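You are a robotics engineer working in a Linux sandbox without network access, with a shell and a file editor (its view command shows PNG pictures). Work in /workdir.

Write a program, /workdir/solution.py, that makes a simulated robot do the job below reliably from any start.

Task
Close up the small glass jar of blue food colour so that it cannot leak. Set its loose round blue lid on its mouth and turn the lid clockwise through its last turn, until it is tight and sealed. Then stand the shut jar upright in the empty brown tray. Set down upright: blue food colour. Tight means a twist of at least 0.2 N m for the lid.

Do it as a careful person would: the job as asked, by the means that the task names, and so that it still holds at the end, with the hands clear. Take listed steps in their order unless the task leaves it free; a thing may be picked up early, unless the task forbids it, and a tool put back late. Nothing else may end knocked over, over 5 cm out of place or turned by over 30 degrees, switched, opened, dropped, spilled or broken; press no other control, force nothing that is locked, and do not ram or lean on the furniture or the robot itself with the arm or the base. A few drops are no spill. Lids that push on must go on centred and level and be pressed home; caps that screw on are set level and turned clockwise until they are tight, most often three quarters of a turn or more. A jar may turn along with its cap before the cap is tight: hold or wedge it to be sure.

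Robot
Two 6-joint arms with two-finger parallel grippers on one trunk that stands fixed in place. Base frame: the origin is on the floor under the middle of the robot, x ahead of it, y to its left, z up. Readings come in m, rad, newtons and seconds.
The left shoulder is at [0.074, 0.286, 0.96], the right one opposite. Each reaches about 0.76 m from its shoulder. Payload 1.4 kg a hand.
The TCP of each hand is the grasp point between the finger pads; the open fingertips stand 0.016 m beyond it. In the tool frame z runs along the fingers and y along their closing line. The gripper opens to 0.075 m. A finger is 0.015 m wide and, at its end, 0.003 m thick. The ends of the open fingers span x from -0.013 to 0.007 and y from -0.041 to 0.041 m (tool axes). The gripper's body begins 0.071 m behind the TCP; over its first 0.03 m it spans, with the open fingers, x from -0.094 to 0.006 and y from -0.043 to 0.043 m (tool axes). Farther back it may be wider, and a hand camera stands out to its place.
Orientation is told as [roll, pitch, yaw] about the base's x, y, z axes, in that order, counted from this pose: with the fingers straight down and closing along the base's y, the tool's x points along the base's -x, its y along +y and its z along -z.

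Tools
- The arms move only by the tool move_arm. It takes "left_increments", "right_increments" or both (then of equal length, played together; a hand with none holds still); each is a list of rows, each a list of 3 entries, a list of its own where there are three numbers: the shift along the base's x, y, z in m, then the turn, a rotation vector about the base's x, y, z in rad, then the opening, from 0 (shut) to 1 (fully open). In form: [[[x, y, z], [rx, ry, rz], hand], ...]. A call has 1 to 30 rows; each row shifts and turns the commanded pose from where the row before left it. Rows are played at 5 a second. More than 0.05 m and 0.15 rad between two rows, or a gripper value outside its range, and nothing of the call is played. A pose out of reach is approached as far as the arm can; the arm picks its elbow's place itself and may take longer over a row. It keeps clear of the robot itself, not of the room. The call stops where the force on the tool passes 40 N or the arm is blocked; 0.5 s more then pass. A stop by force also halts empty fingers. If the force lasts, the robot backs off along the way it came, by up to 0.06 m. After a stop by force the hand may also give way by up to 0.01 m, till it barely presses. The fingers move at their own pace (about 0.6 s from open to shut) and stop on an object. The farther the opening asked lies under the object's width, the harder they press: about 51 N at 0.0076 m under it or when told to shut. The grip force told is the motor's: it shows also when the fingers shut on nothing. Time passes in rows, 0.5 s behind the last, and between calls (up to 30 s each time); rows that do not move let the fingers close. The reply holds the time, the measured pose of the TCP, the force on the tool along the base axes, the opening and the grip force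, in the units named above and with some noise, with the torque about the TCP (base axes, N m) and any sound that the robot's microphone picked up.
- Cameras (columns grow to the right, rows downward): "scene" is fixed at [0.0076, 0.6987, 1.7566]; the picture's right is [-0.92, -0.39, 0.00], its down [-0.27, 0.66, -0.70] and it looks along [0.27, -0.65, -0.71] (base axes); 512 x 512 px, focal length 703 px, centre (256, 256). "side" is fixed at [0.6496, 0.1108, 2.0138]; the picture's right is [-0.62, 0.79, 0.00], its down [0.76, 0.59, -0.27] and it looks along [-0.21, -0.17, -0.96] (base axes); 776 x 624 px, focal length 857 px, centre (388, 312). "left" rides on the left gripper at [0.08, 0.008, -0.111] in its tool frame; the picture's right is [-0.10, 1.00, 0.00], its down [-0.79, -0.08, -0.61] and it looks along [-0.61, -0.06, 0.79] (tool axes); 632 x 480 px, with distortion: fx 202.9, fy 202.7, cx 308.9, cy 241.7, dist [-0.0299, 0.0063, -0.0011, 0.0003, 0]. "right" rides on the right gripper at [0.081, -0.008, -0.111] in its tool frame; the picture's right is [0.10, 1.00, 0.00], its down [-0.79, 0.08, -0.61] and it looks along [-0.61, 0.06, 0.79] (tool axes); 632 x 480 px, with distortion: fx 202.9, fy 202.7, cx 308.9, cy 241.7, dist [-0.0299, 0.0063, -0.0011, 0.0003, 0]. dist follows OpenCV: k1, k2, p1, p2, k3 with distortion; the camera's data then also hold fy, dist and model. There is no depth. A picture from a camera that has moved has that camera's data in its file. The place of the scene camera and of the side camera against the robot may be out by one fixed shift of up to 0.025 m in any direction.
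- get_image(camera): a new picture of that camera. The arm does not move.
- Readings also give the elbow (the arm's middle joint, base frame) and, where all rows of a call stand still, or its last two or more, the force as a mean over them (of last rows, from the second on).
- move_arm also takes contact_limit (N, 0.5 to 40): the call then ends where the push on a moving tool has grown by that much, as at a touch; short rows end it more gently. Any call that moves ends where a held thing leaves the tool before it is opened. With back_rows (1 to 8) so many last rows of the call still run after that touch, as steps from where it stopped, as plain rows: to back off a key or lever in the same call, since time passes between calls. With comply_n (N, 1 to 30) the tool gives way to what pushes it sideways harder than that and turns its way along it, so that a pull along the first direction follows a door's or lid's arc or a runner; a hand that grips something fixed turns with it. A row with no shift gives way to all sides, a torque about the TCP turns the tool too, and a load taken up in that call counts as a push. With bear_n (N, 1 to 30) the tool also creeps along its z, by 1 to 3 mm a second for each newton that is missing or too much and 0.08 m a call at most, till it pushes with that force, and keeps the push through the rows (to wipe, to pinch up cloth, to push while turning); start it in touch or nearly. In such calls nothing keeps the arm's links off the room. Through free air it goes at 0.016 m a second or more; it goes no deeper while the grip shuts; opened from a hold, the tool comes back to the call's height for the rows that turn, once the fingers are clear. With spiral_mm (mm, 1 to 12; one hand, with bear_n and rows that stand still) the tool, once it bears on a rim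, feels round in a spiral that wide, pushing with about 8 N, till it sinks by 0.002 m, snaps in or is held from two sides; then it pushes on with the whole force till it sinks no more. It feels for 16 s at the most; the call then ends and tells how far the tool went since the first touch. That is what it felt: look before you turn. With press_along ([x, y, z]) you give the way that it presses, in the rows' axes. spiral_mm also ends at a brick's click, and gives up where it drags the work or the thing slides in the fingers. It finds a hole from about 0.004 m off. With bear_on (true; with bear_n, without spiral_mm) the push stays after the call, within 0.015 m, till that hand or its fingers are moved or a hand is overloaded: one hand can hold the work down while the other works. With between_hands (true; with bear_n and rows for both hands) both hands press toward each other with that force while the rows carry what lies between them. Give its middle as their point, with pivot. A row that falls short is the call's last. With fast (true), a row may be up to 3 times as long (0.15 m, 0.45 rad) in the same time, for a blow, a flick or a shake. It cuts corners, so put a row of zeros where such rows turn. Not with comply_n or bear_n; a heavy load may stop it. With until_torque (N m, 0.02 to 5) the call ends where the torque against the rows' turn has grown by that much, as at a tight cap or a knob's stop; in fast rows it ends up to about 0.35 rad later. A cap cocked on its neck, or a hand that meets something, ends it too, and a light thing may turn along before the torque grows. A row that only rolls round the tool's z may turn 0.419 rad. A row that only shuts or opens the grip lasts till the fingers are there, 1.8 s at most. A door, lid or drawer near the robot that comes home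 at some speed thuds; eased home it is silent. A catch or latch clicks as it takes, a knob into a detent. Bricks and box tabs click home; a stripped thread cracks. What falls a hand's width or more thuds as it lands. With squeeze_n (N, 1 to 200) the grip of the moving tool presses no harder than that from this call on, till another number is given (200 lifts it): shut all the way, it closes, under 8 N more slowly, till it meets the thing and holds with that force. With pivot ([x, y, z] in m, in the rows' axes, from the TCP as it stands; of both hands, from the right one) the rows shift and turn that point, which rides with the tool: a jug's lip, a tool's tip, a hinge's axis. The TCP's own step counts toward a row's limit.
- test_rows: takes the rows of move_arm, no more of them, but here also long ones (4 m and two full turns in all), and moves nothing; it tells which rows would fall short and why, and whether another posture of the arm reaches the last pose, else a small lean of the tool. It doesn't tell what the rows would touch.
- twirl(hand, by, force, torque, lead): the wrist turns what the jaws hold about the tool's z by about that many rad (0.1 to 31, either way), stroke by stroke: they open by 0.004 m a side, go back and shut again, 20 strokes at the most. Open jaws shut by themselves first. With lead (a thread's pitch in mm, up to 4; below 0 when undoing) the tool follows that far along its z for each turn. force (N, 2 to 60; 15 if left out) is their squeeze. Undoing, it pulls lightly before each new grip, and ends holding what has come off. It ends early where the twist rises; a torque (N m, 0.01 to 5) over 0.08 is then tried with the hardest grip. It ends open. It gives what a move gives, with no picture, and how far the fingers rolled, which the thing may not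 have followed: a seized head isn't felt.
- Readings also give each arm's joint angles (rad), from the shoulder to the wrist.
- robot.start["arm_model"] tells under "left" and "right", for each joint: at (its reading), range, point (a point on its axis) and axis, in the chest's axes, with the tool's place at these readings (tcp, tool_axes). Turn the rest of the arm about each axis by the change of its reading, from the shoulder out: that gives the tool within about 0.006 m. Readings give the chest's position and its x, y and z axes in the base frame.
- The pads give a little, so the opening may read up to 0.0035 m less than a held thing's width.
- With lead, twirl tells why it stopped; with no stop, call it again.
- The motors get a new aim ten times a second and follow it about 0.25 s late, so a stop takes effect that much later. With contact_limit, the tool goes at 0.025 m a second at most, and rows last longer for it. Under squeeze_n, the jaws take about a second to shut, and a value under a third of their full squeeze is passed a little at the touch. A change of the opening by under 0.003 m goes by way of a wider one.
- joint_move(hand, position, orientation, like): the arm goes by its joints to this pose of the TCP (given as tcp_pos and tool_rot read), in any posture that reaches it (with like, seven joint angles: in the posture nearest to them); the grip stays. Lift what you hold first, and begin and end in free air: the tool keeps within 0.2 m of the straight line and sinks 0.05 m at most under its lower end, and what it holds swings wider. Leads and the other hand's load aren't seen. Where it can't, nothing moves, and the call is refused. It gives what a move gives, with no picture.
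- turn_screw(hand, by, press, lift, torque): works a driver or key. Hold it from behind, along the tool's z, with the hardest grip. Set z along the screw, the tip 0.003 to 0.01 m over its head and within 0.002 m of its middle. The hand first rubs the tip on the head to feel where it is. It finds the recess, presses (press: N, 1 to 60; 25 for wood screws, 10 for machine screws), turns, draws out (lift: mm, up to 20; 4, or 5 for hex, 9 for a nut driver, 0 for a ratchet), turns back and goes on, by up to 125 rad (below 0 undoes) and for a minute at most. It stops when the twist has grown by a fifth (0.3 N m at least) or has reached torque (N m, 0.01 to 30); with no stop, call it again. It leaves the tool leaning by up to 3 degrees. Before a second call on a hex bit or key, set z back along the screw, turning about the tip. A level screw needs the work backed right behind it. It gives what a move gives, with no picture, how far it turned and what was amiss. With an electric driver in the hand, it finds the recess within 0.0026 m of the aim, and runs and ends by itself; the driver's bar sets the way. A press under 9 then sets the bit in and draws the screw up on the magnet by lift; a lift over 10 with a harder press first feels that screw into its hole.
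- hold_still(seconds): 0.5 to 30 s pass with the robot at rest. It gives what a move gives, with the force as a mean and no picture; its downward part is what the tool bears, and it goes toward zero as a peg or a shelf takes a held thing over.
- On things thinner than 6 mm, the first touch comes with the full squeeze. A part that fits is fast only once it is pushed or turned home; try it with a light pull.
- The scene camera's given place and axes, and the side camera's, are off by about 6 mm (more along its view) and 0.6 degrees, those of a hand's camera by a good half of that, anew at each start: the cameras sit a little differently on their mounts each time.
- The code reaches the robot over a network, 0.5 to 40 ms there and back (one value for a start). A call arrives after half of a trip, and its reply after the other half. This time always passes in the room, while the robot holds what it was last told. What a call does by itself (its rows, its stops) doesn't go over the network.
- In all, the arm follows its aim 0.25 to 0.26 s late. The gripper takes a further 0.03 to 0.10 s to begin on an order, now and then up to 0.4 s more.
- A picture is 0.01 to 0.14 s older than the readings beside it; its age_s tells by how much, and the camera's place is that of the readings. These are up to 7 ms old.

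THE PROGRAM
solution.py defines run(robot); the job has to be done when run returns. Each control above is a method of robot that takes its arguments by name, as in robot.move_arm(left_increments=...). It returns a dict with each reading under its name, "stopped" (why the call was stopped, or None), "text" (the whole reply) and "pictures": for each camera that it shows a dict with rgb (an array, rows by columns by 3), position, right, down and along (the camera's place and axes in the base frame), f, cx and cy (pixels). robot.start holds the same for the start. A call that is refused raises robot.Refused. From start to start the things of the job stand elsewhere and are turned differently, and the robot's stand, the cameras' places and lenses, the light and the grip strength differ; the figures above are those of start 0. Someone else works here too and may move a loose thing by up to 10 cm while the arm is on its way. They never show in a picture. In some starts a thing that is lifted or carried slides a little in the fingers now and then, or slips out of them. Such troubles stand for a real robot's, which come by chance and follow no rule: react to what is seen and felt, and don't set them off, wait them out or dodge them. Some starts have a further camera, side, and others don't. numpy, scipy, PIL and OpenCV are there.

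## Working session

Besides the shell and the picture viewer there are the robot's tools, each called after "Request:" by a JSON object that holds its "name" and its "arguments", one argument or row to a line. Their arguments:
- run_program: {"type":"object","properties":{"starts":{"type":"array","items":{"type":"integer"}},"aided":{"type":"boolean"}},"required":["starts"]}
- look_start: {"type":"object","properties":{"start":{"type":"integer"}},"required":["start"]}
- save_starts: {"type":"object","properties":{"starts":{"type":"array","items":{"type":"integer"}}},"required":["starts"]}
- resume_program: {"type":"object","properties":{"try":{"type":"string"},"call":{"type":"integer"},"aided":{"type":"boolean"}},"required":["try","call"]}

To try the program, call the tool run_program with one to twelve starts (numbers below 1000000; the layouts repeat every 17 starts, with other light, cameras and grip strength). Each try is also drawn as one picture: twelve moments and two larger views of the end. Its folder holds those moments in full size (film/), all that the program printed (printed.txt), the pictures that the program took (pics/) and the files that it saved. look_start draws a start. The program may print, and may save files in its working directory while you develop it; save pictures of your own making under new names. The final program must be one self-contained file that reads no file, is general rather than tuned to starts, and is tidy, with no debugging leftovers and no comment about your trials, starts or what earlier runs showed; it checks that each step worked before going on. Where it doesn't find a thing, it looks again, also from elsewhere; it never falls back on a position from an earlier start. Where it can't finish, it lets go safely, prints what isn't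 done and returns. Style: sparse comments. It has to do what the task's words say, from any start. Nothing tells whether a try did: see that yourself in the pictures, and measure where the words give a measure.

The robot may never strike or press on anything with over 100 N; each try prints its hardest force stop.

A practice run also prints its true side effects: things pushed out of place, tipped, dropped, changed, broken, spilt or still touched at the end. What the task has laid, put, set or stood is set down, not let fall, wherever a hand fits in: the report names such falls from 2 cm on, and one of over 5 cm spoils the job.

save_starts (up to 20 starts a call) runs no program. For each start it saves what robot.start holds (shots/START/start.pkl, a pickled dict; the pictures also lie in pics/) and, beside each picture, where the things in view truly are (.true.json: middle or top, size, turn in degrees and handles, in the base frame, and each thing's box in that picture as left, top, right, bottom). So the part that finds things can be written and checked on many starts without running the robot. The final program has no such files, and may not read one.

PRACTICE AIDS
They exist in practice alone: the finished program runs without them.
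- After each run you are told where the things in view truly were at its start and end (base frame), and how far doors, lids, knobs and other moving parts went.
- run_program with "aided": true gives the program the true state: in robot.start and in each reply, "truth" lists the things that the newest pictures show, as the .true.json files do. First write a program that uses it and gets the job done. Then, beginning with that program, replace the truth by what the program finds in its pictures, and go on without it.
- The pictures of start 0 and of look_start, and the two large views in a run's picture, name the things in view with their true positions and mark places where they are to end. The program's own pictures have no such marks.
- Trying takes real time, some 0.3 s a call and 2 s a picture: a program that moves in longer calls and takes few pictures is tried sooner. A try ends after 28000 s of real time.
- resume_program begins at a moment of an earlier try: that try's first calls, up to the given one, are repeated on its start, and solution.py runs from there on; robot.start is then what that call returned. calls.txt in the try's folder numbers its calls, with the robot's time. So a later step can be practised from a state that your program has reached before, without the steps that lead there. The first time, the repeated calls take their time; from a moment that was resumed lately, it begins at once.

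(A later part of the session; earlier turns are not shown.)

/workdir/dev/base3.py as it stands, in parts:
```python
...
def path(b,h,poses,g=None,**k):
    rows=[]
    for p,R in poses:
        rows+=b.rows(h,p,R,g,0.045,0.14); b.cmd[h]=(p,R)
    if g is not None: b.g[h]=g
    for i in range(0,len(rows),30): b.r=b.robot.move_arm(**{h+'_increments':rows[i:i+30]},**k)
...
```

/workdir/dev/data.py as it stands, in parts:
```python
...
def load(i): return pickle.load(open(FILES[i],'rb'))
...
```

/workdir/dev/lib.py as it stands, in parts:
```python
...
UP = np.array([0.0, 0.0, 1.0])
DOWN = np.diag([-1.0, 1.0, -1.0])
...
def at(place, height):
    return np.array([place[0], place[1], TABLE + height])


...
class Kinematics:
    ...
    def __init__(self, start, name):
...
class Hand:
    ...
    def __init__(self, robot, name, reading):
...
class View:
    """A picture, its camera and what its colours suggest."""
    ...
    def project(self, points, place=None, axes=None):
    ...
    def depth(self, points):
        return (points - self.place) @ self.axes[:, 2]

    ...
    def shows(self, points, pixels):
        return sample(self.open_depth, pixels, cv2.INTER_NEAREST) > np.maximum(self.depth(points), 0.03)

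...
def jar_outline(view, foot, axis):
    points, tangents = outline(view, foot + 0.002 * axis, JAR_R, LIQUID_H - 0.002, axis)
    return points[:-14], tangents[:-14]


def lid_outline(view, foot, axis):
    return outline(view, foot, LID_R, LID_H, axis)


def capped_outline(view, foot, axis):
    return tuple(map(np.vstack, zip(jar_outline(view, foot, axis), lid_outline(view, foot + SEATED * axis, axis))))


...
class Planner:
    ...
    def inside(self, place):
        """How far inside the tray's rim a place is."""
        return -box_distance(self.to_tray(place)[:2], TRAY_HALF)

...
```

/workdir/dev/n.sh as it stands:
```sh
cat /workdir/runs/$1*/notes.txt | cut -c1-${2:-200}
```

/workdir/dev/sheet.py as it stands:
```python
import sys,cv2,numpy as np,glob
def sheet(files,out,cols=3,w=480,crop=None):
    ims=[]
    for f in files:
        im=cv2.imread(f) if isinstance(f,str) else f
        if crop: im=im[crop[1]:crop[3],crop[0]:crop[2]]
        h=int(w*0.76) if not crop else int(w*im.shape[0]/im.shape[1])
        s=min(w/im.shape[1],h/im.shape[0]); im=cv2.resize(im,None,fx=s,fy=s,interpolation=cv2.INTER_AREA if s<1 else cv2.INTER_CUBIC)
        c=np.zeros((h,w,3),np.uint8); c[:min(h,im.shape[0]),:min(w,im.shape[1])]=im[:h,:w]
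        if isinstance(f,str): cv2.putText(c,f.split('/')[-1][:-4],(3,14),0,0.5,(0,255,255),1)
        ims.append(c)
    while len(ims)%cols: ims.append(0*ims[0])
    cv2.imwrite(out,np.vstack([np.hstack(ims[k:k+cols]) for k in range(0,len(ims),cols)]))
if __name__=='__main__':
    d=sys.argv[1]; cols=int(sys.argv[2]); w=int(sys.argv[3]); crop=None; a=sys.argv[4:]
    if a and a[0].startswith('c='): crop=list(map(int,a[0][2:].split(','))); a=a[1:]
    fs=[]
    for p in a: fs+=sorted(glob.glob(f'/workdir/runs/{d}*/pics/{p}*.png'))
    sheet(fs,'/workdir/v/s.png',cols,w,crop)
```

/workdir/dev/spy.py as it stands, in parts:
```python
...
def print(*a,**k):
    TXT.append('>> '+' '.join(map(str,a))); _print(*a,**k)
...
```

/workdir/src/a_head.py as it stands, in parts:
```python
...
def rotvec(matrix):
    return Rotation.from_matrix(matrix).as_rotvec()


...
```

```bash
cd /workdir; sh dev/n.sh 016_start9 170; echo; sh dev/n.sh 016_start0 170
```

```text
28 #22 tray middle=[198. 226. 760.] score=0.83 | J [448 -31 810] y155 t0 L [ 552 -141  769] y-45 t0
28 #22 find t=[449.  -31.5 760. ] ax[0. 0.] f0.85 score=0.73 | J [448 -31 810] y155 t0 L [ 552 -141  769] y-45 t0
28 #22 lid_on t=[449.8 -30.7 840.5] ax[ -0.5 -12.7] f0.51 blue=0.00 | J [448 -31 810] y155 t0 L [ 552 -141  769] y-45 t0
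28 #22 find t=[ 551.9 -141.2  760. ] ax[ 0. -0.] f0.99 score=0.78 | J [448 -31 810] y155 t0 L [ 552 -141  769] y-45 t0
28 #22 seating m=(1.00 r+18/30 r+35/30 [449. -32. 860.] 0.12) | J [448 -31 810] y155 t0 L [ 552 -141  769] y-45 t0
43 #28 confirm jar t=[448.7 -31.2 760. ] ax[-0.  0.] f0.81 score=0.80 n=3 | J [448 -31 810] y155 t0 L [ 552 -141  769] y-45 t0
43 #28 confirm lid t=[ 552.1 -141.2  760. ] ax[ 0. -0.] f1.00 score=0.91 n=3 | J [448 -31 810] y155 t0 L [ 552 -141  769] y-45 t0
47 #31 confirm jar t=[448.6 -29.4 760. ] ax[0. 0.] f0.72 score=0.98 n=1 | J [448 -31 810] y155 t0 L [ 552 -141  769] y-45 t0
47 #31 confirm lid t=[ 551.6 -141.3  760. ] ax[ 0. -0.] f1.00 score=0.95 n=1 | J [448 -31 810] y155 t0 L [ 552 -141  769] y-45 t0
54 #36 took lid gap=38.30 foot=[ 551. -141.  760.] | J [448 -31 810] y155 t0 L [ 551 -141  769] y-45 t0
60 #42 confirm jar t=[449.3 -30.8 760. ] ax[-0.  0.] f0.87 score=0.89 n=3 | J [448 -31 810] y155 t0 L [448 -28 908] y-28 t1
69 #50 confirm jar t=[449.3 -31.  760. ] ax[-0. -0.] f0.91 score=0.64 n=2 | J [448 -31 810] y155 t0 L [447 -29 876] y-28 t1
69 #50 sight t=[447.5 -29.2 866.5] ax[2.3 1.1] f0.88 was=[447. -29. 866.] | J [448 -31 810] y155 t0 L [447 -29 876] y-28 t1
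73 #55 probe depth=[0.7 0.  2.4] | J [448 -31 810] y155 t0 L [449 -30 872] y-28 t0
74 #56 probe depth=[-0.2  0.7  0.2] | J [448 -31 810] y155 t0 L [449 -30 871] y-28 t0
75 #57 probe depth=[-0.5  0.5 -1.4] | J [448 -31 810] y155 t0 L [449 -30 869] y-28 t1
76 #58 probe depth=[-0.5  0.5 -1.3] | J [448 -31 810] y155 t0 L [449 -30 869] y-28 t1
76 #59 probe depth=[-0.3  0.3 -1.8] | J [448 -31 810] y155 t0 L [449 -30 869] y-28 t1
77 #60 probe depth=[-0.2  0.2 -1.9] | J [448 -31 810] y155 t0 L [449 -30 869] y-28 t1
81 #66 confirm jar t=[449.2 -31.1 760. ] ax[-0.  0.] f0.91 score=0.63 n=2 | J [448 -31 810] y155 t0 L [447 -29 875] y-28 t1
81 #66 sight t=[447.2 -29.8 865.7] ax[3.3 0.5] f0.93 was=[447. -30. 866.] | J [448 -31 810] y155 t0 L [447 -29 875] y-28 t1
86 #72 probe depth=[ 1.5 -0.4  2.2] | J [448 -31 810] y155 t0 L [450 -30 872] y-28 t1
87 #73 probe depth=[-0.6 -0.  -1.8] | J [448 -31 810] y155 t0 L [449 -31 868] y-28 t1
88 #74 probe depth=[-0.2  0.1 -1.7] | J [448 -31 810] y155 t0 L [449 -31 868] y-28 t1
88 #75 probe depth=[-1.2 -0.1 -4.8] | J [448 -31 810] y155 t0 L [449 -31 865] y-28 t1
94 #81 confirm jar t=[449.8 -30.6 760. ] ax[-0.  0.] f0.95 score=0.92 n=1 | J [448 -31 810] y155 t0 L [448 -31 857] y-28 t0
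96 #83 lid_on t=[448.3 -31.3 847.6] ax[3.2 0. ] f0.93 blue=0.59 | J [448 -31 810] y155 t0 L [448 -31 857] y-28 t0
102 #85 capping c=(0.03 r+47/74 l-30/28) | J [448 -31 810] y155 t0 L [448 -31 857] y-28 t0
102 #85 shift jar m=(0.38 r+35/48 r+23/48 [ 481. -118.  760.] 0.01) | J [448 -31 810] y155 t0 L [448 -31 857] y-28 t0
109 #91 confirm jar t=[449.2 -30.7 760. ] ax[-0.  0.] f0.90 score=0.88 n=3 | J [448 -31 810] y155 t0 L [448 -31 857] y-28 t0
114 #94 confirm jar t=[450.1 -30.2 760. ] ax[0. 0.] f0.95 score=0.76 n=1 | J [448 -31 810] y155 t0 L [448 -31 857] y-28 t0
121 #99 took jar gap=42.60 foot=[450. -30. 760.] | J [448 -31 810] y155 t0 L [448 -31 858] y-28 t0
123 #102 sight t=[439.7 -38.2 760.2] ax[4.4 3.3] f0.73 was=[441. -37. 761.] | J [441 -36 811] y155 t2 L [443 -35 858] y-28 t2
127 #107 sight t=[ 469.6 -123.2  766.6] ax[7.  3.8] f0.71 was=[ 471. -123.  765.] | J [ 472 -121  816] y144 t2 L [ 474 -121  863] y-40 t2
131 #111 down foot=[ 482. -117.  760.] goal=[ 481. -118.  760.] | J [ 479 -119  810] y144 t1 L [ 479 -120  858] y-39 t1
137 #119 confirm jar t=[ 480.8 -117.7  760. ] ax[-0.  0.] f0.90 score=0.77 n=3 | J [ 480 -118  810] y144 t0 L [ 480 -118  857] y-39 t0
142 #120 capping c=(0.50 r+71/84 l-65/52) | J [ 480 -118  810] y144 t0 L [ 480 -118  857] y-39 t0
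146 #126 confirm jar t=[ 480.1 -117.6  760. ] ax[-0. -0.] f0.91 score=0.88 n=3 | J [ 480 -118  810] y144 t0 L [ 480 -118  857] y-39 t0
162 #135 took jar gap=41.30 foot=[ 480. -118.  760.] | J [ 482 -119  810] y144 t1 L [ 482 -119  858] y-40 t1
167 #138 lid_on t=[ 483.3 -119.4  848.3] ax[ 2.3 -1.2] f0.88 blue=0.76 | J [ 482 -119  810] y144 t1 L [ 482 -119  858] y-40 t1
175 #146 took lid gap=38.00 foot=[ 484. -118.  848.] | J [ 482 -118  810] y144 t1 L [ 482 -118  858] y-40 t1
184 #155 turn turned=63.80 twist=0.12 T=0.13 | J [ 482 -119  810] y144 t2 L [ 483 -120  857] y-103 t2
192 #161 took lid gap=38.00 foot=[ 483. -120.  848.] | J [ 482 -119  810] y144 t1 L [ 483 -120  857] y-105 t1
201 #170 turn turned=127.19 twist=0.10 T=0.07 | J [ 482 -120  810] y144 t2 L [ 483 -121  856] y-168 t2
209 #177 took lid gap=38.00 foot=[ 483. -119.  847.] | J [ 482 -119  810] y144 t1 L [ 482 -120  856] y-168 t1
218 #186 turn turned=190.37 twist=0.12 T=0.09 | J [ 482 -120  810] y144 t2 L [ 482 -121  856] y128 t2
227 #194 took lid gap=38.00 foot=[ 483. -120.  848.] | J [ 482 -119  810] y144 t1 L [ 482 -120  856] y128 t1
234 #202 turn turned=245.71 twist=0.21 T=0.23 | J [ 482 -119  810] y144 t1 L [ 482 -120  855] y73 t2
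235 #203 turn turned=249.16 twist=0.23 T=0.25 | J [ 482 -119  810] y144 t1 L [ 482 -120  855] y69 t1
236 #204 turn turned=253.23 twist=0.24 T=0.29 | J [ 482 -119  810] y144 t1 L [ 482 -120  855] y65 t2
249 #216 took lid gap=38.00 foot=[ 484. -119.  848.] | J [ 482 -119  810] y144 t1 L [ 482 -120  855] y65 t1
251 #218 turn turned=256.02 twist=0.27 T=0.35 | J [ 482 -119  810] y144 t1 L [ 483 -120  855] y63 t1
252 #219 turn turned=259.68 twist=0.36 T=0.39 | J [ 483 -119  810] y144 t1 L [ 483 -120  855] y59 t1
253 #220 turn turned=263.48 twist=0.38 T=0.43 | J [ 483 -119  810] y144 t1 L [ 483 -120  855] y55 t1
254 #221 turn turned=267.67 twist=0.38 T=0.42 | J [ 483 -119  810] y144 t1 L [ 483 -120  855] y51 t1
255 #222 turn turned=269.61 twist=0.83 T=0.88 | J [ 484 -119  810] y143 t2 L [ 485 -120  855] y49 t2
270 #235 confirm jar t=[ 483.4 -117.8  760. ] ax[-0.  0.] f0.72 score=0.92 n=3 | J [ 483 -118  810] y143 t0 L [ 483 -118  854] y50 t0
277 #236 shift jar m=(0.82 r+23/48 r+119/48 [236. 219. 763.] 0.03) | J [ 483 -118  810] y143 t0 L [ 483 -118  854] y50 t0
282 #242 confirm jar t=[ 484.2 -117.7  760. ] ax[-0. -0.] f0.86 score=0.91 n=3 | J [ 483 -118  810] y143 t0 L [ 483 -118  854] y50 t0
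286 #245 confirm jar t=[ 484.8 -117.4  760. ] ax[0. 0.] f0.88 score=0.78 n=1 | J [ 483 -118  810] y143 t0 L [ 483 -118  854] y50 t0
293 #250 took jar gap=42.60 foot=[ 485. -118.  760.] | J [ 483 -118  810] y143 t0 L [ 483 -118  855] y50 t0
296 #253 sight t=[ 472.7 -122.8  780.4] ax[2.2 0.5] f0.69 was=[ 473. -123.  778.] | J [ 473 -122  829] y143 t3 L [ 475 -121  873] y50 t3
304 #258 sight t=[237.8 213.2 785.7] ax[-1.3  2.7] f0.62 was=[236. 214. 788.] | J [241 217 828] y-121 t4 L [240 220 872] y146 t4
310 #264 down foot=[238. 222. 770.] goal=[236. 219. 763.] | J [240 225 813] y-120 t2 L [239 227 858] y147 t2
316 #272 confirm jar t=[240.4 223.3 763. ] ax[ 0. -0.] f0.60 score=0.81 n=3 | J [241 224 813] y-120 t0 L [241 224 857] y147 t0
323 #279 tray middle=[198. 226. 760.] score=0.68 | J [241 224 813] y-120 t0 L [241 224 857] y147 t0
323 #279 find t=[241.4 223.  763. ] ax[-0.  0.] f0.91 score=0.70 | J [241 224 813] y-120 t0 L [241 224 857] y147 t0
323 #279 lid_on t=[240.5 222.5 846.7] ax[-0.6  0.7] f0.82 blue=0.80 | J [241 224 813] y-120 t0 L [241 224 857] y147 t0
>> DONE 323.4 279 turned 270 J [241 224 813] y-120 t0 L [241 224 857] y147 t0

28 #22 tray middle=[274. 126. 760.] score=1.14 | J [ 510 -165  810] y-102 t0 L [ 587 -177  769] y-45 t0
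28 #22 find t=[ 511.3 -166.6  760. ] ax[ 0. -0.] f0.82 score=0.68 | J [ 510 -165  810] y-102 t0 L [ 587 -177  769] y-45 t0
28 #22 lid_on t=[ 511.5 -164.7  839.8] ax[2.7 5.3] f0.61 blue=0.00 | J [ 510 -165  810] y-102 t0 L [ 587 -177  769] y-45 t0
28 #22 find t=[ 587.9 -178.1  760. ] ax[ 0. -0.] f0.94 score=0.76 | J [ 510 -165  810] y-102 t0 L [ 587 -177  769] y-45 t0
28 #22 seating m=(0.75 r-35/16 r+16/16 [ 511. -167.  860.] 0.12) | J [ 510 -165  810] y-102 t0 L [ 587 -177  769] y-45 t0
44 #28 confirm jar t=[ 511.7 -166.6  760. ] ax[0. 0.] f0.61 score=0.67 n=3 | J [ 510 -165  810] y-102 t0 L [ 587 -177  769] y-45 t0
44 #28 confirm lid t=[ 587.6 -178.7  760. ] ax[ 0. -0.] f0.85 score=0.78 n=3 | J [ 510 -165  810] y-102 t0 L [ 587 -177  769] y-45 t0
47 #31 confirm jar t=[ 510.  -165.3  760. ] ax[-0.  0.] f0.82 score=0.71 n=1 | J [ 510 -165  810] y-102 t0 L [ 587 -177  769] y-45 t0
47 #31 confirm lid t=[ 587.8 -179.   760. ] ax[ 0. -0.] f1.00 score=0.94 n=1 | J [ 510 -165  810] y-102 t0 L [ 587 -177  769] y-45 t0
55 #38 took lid gap=38.00 foot=[ 589. -178.  760.] | J [ 510 -165  810] y-102 t0 L [ 588 -176  769] y-45 t0
61 #44 confirm jar t=[ 511.3 -166.7  760. ] ax[ 0. -0.] f0.63 score=0.79 n=3 | J [ 510 -165  810] y-102 t0 L [ 511 -166  909] y6 t1
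73 #55 confirm jar t=[ 511.3 -166.2  760. ] ax[-0. -0.] f0.85 score=0.65 n=2 | J [ 510 -165  810] y-102 t0 L [ 510 -164  880] y7 t0
73 #55 sight t=[ 511.1 -165.5  868.7] ax[ 4.8 -3.8] f0.86 was=[ 512. -166.  868.] | J [ 510 -165  810] y-102 t0 L [ 510 -164  880] y7 t0
77 #59 probe depth=[0.7 0.1 6.5] | J [ 510 -165  810] y-102 t0 L [ 511 -165  878] y7 t0
77 #60 probe depth=[ 0.1 -0.1  3.1] | J [ 510 -165  810] y-102 t0 L [ 510 -165  875] y7 t1
78 #61 probe depth=[-1.1 -0.3 -0.5] | J [ 510 -165  810] y-102 t0 L [ 509 -165  871] y7 t1
79 #62 probe depth=[-1.6 -0.3 -2.5] | J [ 510 -165  810] y-102 t0 L [ 509 -165  869] y7 t1
80 #63 probe depth=[-1.5 -0.5 -2.5] | J [ 510 -165  810] y-102 t0 L [ 509 -165  869] y7 t1
80 #64 probe depth=[-1.1 -0.1 -2.8] | J [ 510 -164  810] y-102 t0 L [ 510 -165  869] y7 t1
85 #71 confirm jar t=[ 511.5 -166.   760. ] ax[-0.  0.] f0.80 score=0.66 n=2 | J [ 510 -165  810] y-102 t0 L [ 510 -165  881] y7 t5
85 #71 sight t=[ 511.7 -166.4  870.5] ax[ 1.8 -0.6] f0.89 was=[ 512. -167.  870.] | J [ 510 -165  810] y-102 t0 L [ 510 -165  881] y7 t5
89 #75 probe depth=[-0.1  0.5  3.8] | J [ 510 -165  810] y-102 t0 L [ 511 -164  875] y7 t4
89 #76 probe depth=[-0.7 -0.2  1. ] | J [ 510 -165  810] y-102 t0 L [ 510 -164  872] y7 t4
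90 #77 probe depth=[-1.3 -0.1 -0.9] | J [ 510 -165  810] y-102 t0 L [ 510 -164  870] y7 t4
91 #78 probe depth=[-2.  -0.9 -4.6] | J [ 510 -165  810] y-102 t0 L [ 509 -165  866] y7 t4
97 #84 confirm jar t=[ 512.4 -166.   760. ] ax[-0. -0.] f0.78 score=0.93 n=1 | J [ 510 -165  810] y-102 t0 L [ 510 -165  857] y7 t0
98 #86 lid_on t=[ 510.8 -166.6  848. ] ax[ 2.1 -0.8] f0.94 blue=0.93 | J [ 510 -165  810] y-102 t0 L [ 510 -165  857] y7 t0
105 #88 capping c=(0.53 l+2/84 r+17/28) | J [ 510 -165  810] y-102 t0 L [ 510 -165  857] y7 t0
111 #94 confirm jar t=[ 511.3 -166.7  760. ] ax[0. 0.] f0.88 score=0.80 n=3 | J [ 510 -165  810] y-102 t0 L [ 510 -165  857] y7 t0
125 #104 took jar gap=41.50 foot=[ 511. -166.  760.] | J [ 510 -166  810] y-102 t0 L [ 510 -167  858] y7 t0
128 #107 lid_on t=[ 513.  -166.8  843.7] ax[1.1 1. ] f0.98 blue=0.02 | J [ 510 -166  810] y-102 t1 L [ 510 -167  858] y7 t1
>> Looking again, as the lid is not on the jar.
141 #121 tray middle=[274. 126. 760.] score=1.11 | J [ 510 -166  810] y-102 t0 L [ 510 -166  857] y7 t0
141 #121 find t=[ 511.1 -167.9  760. ] ax[-0. -0.] f0.86 score=0.72 | J [ 510 -166  810] y-102 t0 L [ 510 -166  857] y7 t0
141 #121 lid_on t=[ 510.8 -167.9  847. ] ax[4.1 1.2] f0.83 blue=0.01 | J [ 510 -166  810] y-102 t0 L [ 510 -166  857] y7 t0
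141 #121 find t=[435.  379.4 760. ] ax[ 0. -0.] f0.52 score=0.27 | J [ 510 -166  810] y-102 t0 L [ 510 -166  857] y7 t0
>> Looking again, as the left arm has no clear way.
150 #131 tray middle=[274. 126. 760.] score=1.10 | J [ 510 -166  810] y-102 t0 L [ 510 -166  857] y7 t0
150 #131 find t=[ 511.  -167.9  760. ] ax[ 0. -0.] f0.81 score=0.72 | J [ 510 -166  810] y-102 t0 L [ 510 -166  857] y7 t0
150 #131 lid_on t=[ 511.  -167.9  847.4] ax[2.4 1.1] f0.86 blue=0.01 | J [ 510 -166  810] y-102 t0 L [ 510 -166  857] y7 t0
150 #131 find t=[518.3 400.6 760. ] ax[-0.  0.] f0.49 score=0.30 | J [ 510 -166  810] y-102 t0 L [ 510 -166  857] y7 t0
>> Looking again, as the left arm has no clear way.
158 #141 tray middle=[274. 126. 760.] score=1.10 | J [ 510 -166  810] y-102 t0 L [ 510 -166  857] y7 t0
158 #141 find t=[ 511. -168.  760.] ax[-0. -0.] f0.86 score=0.72 | J [ 510 -166  810] y-102 t0 L [ 510 -166  857] y7 t0
158 #141 lid_on t=[ 511.  -167.8  847.3] ax[2.8 1.3] f0.85 blue=0.02 | J [ 510 -166  810] y-102 t0 L [ 510 -166  857] y7 t0
158 #141 find t=[517.9 401.5 760. ] ax[ 0. -0.] f0.51 score=0.30 | J [ 510 -166  810] y-102 t0 L [ 510 -166  857] y7 t0
>> Looking again, as the left arm has no clear way.
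166 #151 tray middle=[274. 126. 760.] score=1.10 | J [ 510 -166  810] y-102 t0 L [ 510 -166  857] y7 t0
166 #151 find t=[ 511.1 -168.   760. ] ax[ 0. -0.] f0.84 score=0.72 | J [ 510 -166  810] y-102 t0 L [ 510 -166  857] y7 t0
166 #151 lid_on t=[ 511.1 -167.9  847.2] ax[2.7 1.3] f0.84 blue=0.03 | J [ 510 -166  810] y-102 t0 L [ 510 -166  857] y7 t0
166 #151 find t=[518.4 400.5 760. ] ax[-0.  0.] f0.49 score=0.30 | J [ 510 -166  810] y-102 t0 L [ 510 -166  857] y7 t0
>> Looking again, as the left arm has no clear way.
>> FAILED Trouble('the left arm has no clear way') 
```

View /workdir/runs/016_start0/film.png

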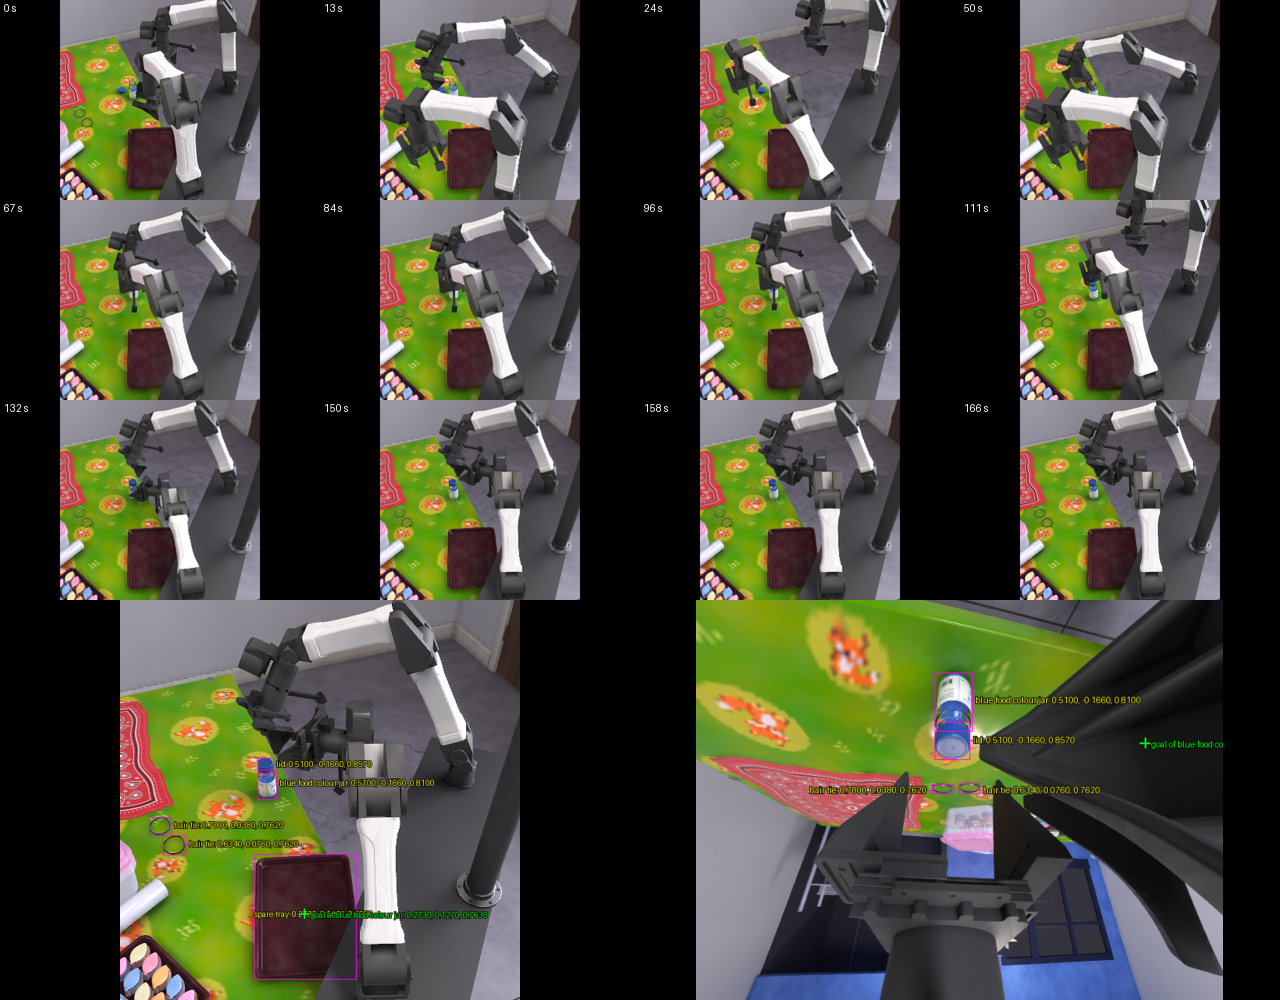

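```bash
cd /workdir; cat > dev/ov.py <<'E'
import sys,pickle,glob; sys.path.insert(0,'/workdir/dev')
from lib import *
from sheet import sheet
np.set_printoptions(suppress=True,precision=1,linewidth=200)
def revive(d):
    v=View.__new__(View); pic=dict(rgb=d['rgb'],position=d['place'],right=d['axes'][:,0],down=d['axes'][:,1],along=d['axes'][:,2],f=1,cx=0,cy=0)
    v.__init__(pic); vars(v).update(d); v.open_depth=v.open_depth.astype('f4'); return v
def logs(run):
    for n,tag,V,k,T in pickle.load(open(glob.glob(f'/workdir/runs/{run}/log.pkl')[0],'rb')): yield n,tag,[revive(d) for d in V],k,T
def crop(v,centre,size,pts=None,S=420):
    c=v.project(centre[None])[0]; r=size*v.focal[0]/v.depth(centre); s=S/(2*r)
    M=np.array([[s,0,S/2-s*c[0]],[0,s,S/2-s*c[1]]]); im=cv2.warpAffine(v.rgb[...,::-1].copy(),M,(S,S),flags=cv2.INTER_CUBIC)
    if pts is not None:
        px=v.project(pts); sh=v.shows(pts,px)
        for p,o in zip(px@M[:,:2].T+M[:,2],sh): cv2.circle(im,(int(p[0]*4),int(p[1]*4)),5,(0,0,255) if o else (0,255,255),-1,cv2.LINE_AA,2)
    return im
def grid(ims,cols,out='/workdir/v/s.png'):
    while len(ims)%cols: ims.append(0*ims[0])
    cv2.imwrite(out,np.vstack([np.hstack(ims[k:k+cols]) for k in range(0,len(ims),cols)]))
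E
cat > /tmp/a.py <<'E'
from ov import *
ims=[]
for run,N in(('016_start0',55),('016_start9',50)):
  for n,tag,V,k,T in logs(run):
    if n==N:
        J=at(T['jar']['centre'],0); f,ax,_=k['t']
        for v in V: ims.append(crop(v,J+0.075*UP,0.085,np.vstack([jar_outline(v,J,UP)[0][::2],lid_outline(v,f,ax)[0][::2]]),560))
grid(ims,2)
C=pickle.load(open('/workdir/runs/016_start9/calls.pkl','rb'))
for n,name,r,T in C[248:268]:
    if 'right_tcp_pos' in r:
        R=Rotation.from_euler('xyz',r['right_tool_rot']).as_matrix()@DOWN
        print(n,name,np.array(r['right_tcp_pos'])*1e3,(np.array(T['jar']['centre'])-r['right_tcp_pos'])@R*1e3,T['jar']['tilt'],r['right_finger_gap'],r['right_ft_force'],r['right_grasp_force'])
E
PYTHONPATH=dev python3 /tmp/a.py
```

```text
Traceback (most recent call last):
  File "/tmp/a.py", line 1, in <module>
    from ov import *
  File "/workdir/dev/ov.py", line 2, in <module>
    from lib import *
  File "/workdir/dev/lib.py", line 11, in <module>
    import cv2
ModuleNotFoundError: No module named 'cv2'
```

View /workdir/v/s.png

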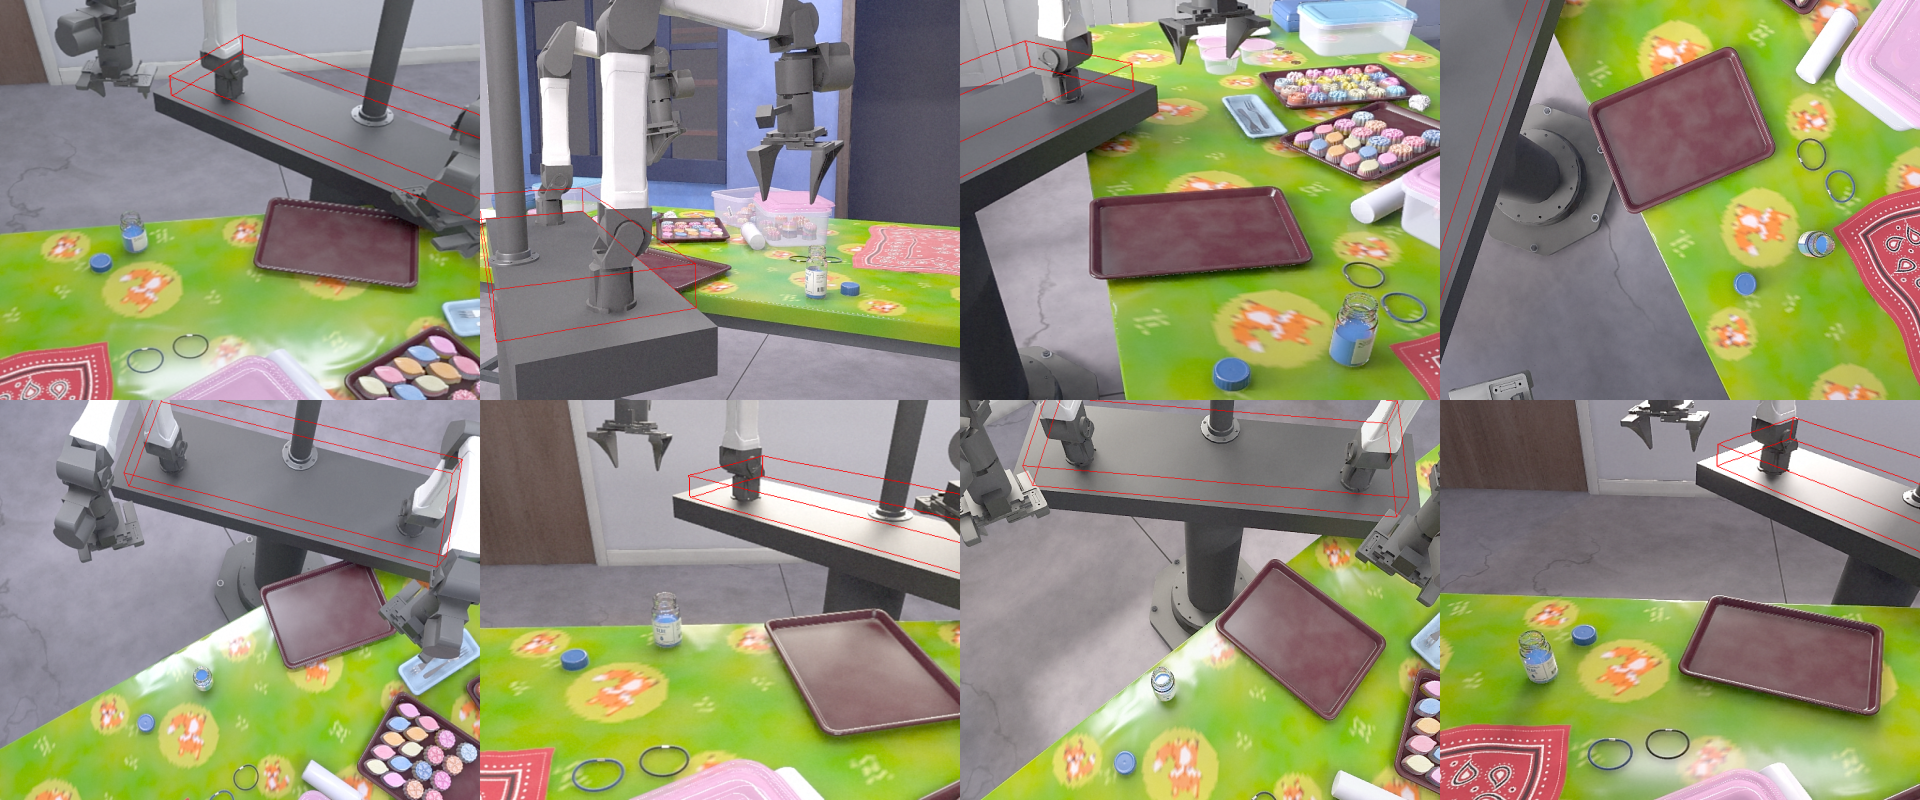

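```bash
cd /workdir; cp /tmp/a.py dev/a.py; python3 dev/a.py
```

```text
249 move_arm [ 480.7 -119.8  812.8] [0.2 0.6 4. ] 0 0.0426 [-1.5, -0.6, 0.5] 27.3
250 move_arm [ 480.7 -119.8  812.8] [0.2 0.6 4. ] 0 0.0426 [-0.8, 0.1, 0.5] 27.6
251 move_arm [ 471.2 -122.9  832.3] [ 0.9 -0.1  3.8] 3 0.0426 [-0.3, 0.1, -4.8] 27.5
252 hold_still [ 471.3 -122.9  832.3] [ 1.  -0.1  3.7] 3 0.0426 [-0.5, 0.8, -5.4] 26.8
254 move_arm [238.1 211.6 839.9] [ 5.8 -5.1 10.7] 4 0.0426 [-6.1, -10.1, -1.6] 27.1
255 hold_still [238.3 212.1 839.9] [ 6.4 -5.6 10.1] 4 0.0426 [-3.7, -5.6, -1.5] 27.7
259 move_arm [238.7 218.9 825.5] [ 6.2 -5.1 10. ] 2 0.0426 [3.6, 5.3, -0.7] 27.0
260 move_arm [239.6 218.2 824.9] [ 5.  -4.6 10.4] 2 0.0426 [-1.4, -1.2, -0.2] 27.3
261 move_arm [238.1 218.1 825. ] [ 5.2 -5.1 10.3] 2 0.0426 [-0.6, -2.9, 0.3] 27.3
262 move_arm [238.5 218.  824.8] [ 4.9 -4.8 10.4] 2 0.0426 [0.1, 0.6, 1.1] 27.6
263 move_arm [238.  218.2 824.8] [ 5.1 -5.2 10.1] 2 0.0426 [0.2, -3.0, 2.3] 27.6
264 move_arm [238.4 219.3 824. ] [ 5.3 -4.7 10.3] 2 0.0426 [0.6, -1.1, 3.9] 27.2
265 move_arm [238.2 219.8 824.8] [ 5.7 -5.2 11. ] 2 0.0426 [-4.0, -6.3, -0.6] 27.0
266 move_arm [239.  220.3 825.6] [ 7.9 -4.1  9.9] 0 0.0508 [0.0, 0.2, -0.5] 0.1
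267 move_arm [239.4 221.2 826. ] [ 8.6 -3.3  9.7] 0 0.0746 [1.5, 1.9, -1.0] 0.1
268 move_arm [265.3 176.  893. ] [26.1 -5.5 92.6] 0 0.0746 [1.1, 1.6, -1.8] 0.0
```

View /workdir/v/s.png

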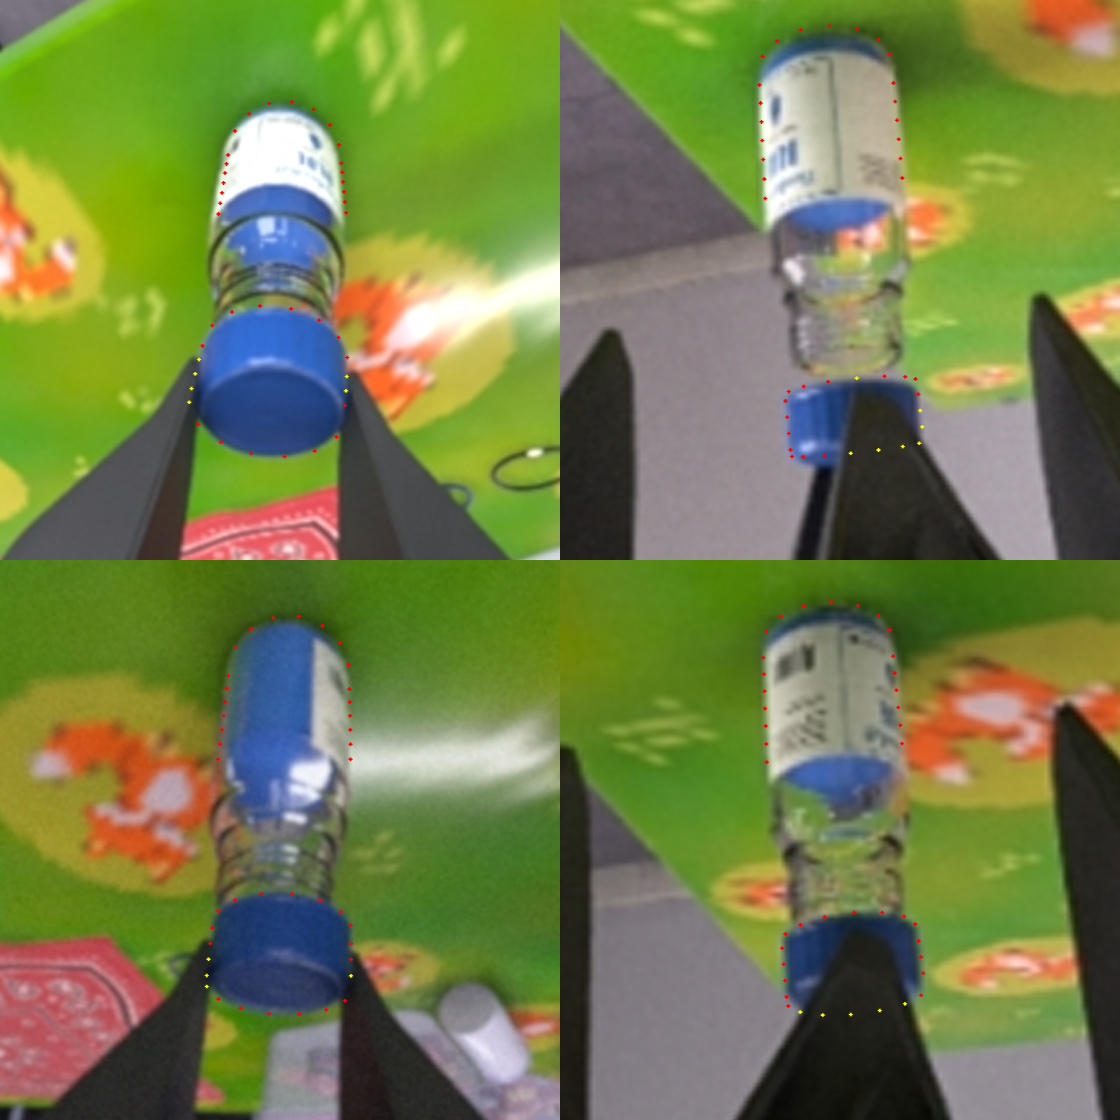

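```bash
cd /workdir; cat > dev/a.py <<'E'
from ov import *
ims=[]
for n,tag,V,k,T in logs('016_start9'):
    v=V[0]; print(n,tag,v.hand,getattr(v,'quality',None),(v.place-v.told[1]@v.inside[0]-v.told[0])*1e3,(v.place-v.axes@v.inside[1].T@v.inside[0]-v.told[0])*1e3,np.degrees(rotvec(v.told[1].T@v.axes@v.inside[1].T)))
    if n in(253,258):
        f,ax,_=k['t']
        for v in V: ims.append(crop(v,f+0.05*UP,0.085,capped_outline(v,f,ax)[0][::2],480))
        ims.append(cv2.resize(V[0].rgb[...,::-1],(480,480)))
grid(ims,3)
E
python3 dev/a.py
```

```text
50 sight right (35, np.int64(30), np.float64(0.1655739795582747)) [ 0.   2.  -0.1] [ 0.9  0.6 -0.5] [ 2.7 -0.1 -2.7]
66 sight right (33, np.int64(27), np.float64(0.144266268160834)) [-0.2  2.  -0. ] [ 0.7  0.7 -0.3] [ 2.7 -0.2 -2.7]
102 sight right (25, np.int64(18), np.float64(0.2314363053205568)) [-0.1  0.5 -0.1] [ 0.3 -0.2 -0.5] [ 2.4 -0.1 -2.7]
107 sight right (18, np.int64(18), np.float64(0.197890578201239)) [-0.9  1.4  0.8] [-0.6  0.6  0.5] [ 2.3 -0.1 -2.6]
253 sight right (24, np.int64(22), np.float64(0.18529250347539516)) [-0.4  0.3  0.4] [ 0.1 -0.8  0.1] [ 2.4 -0.1 -2.5]
258 sight right None [-0.9 -1.4  0.5] [ 0.1 -0.8  0.1] [ 2.4 -0.1 -2.5]
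```

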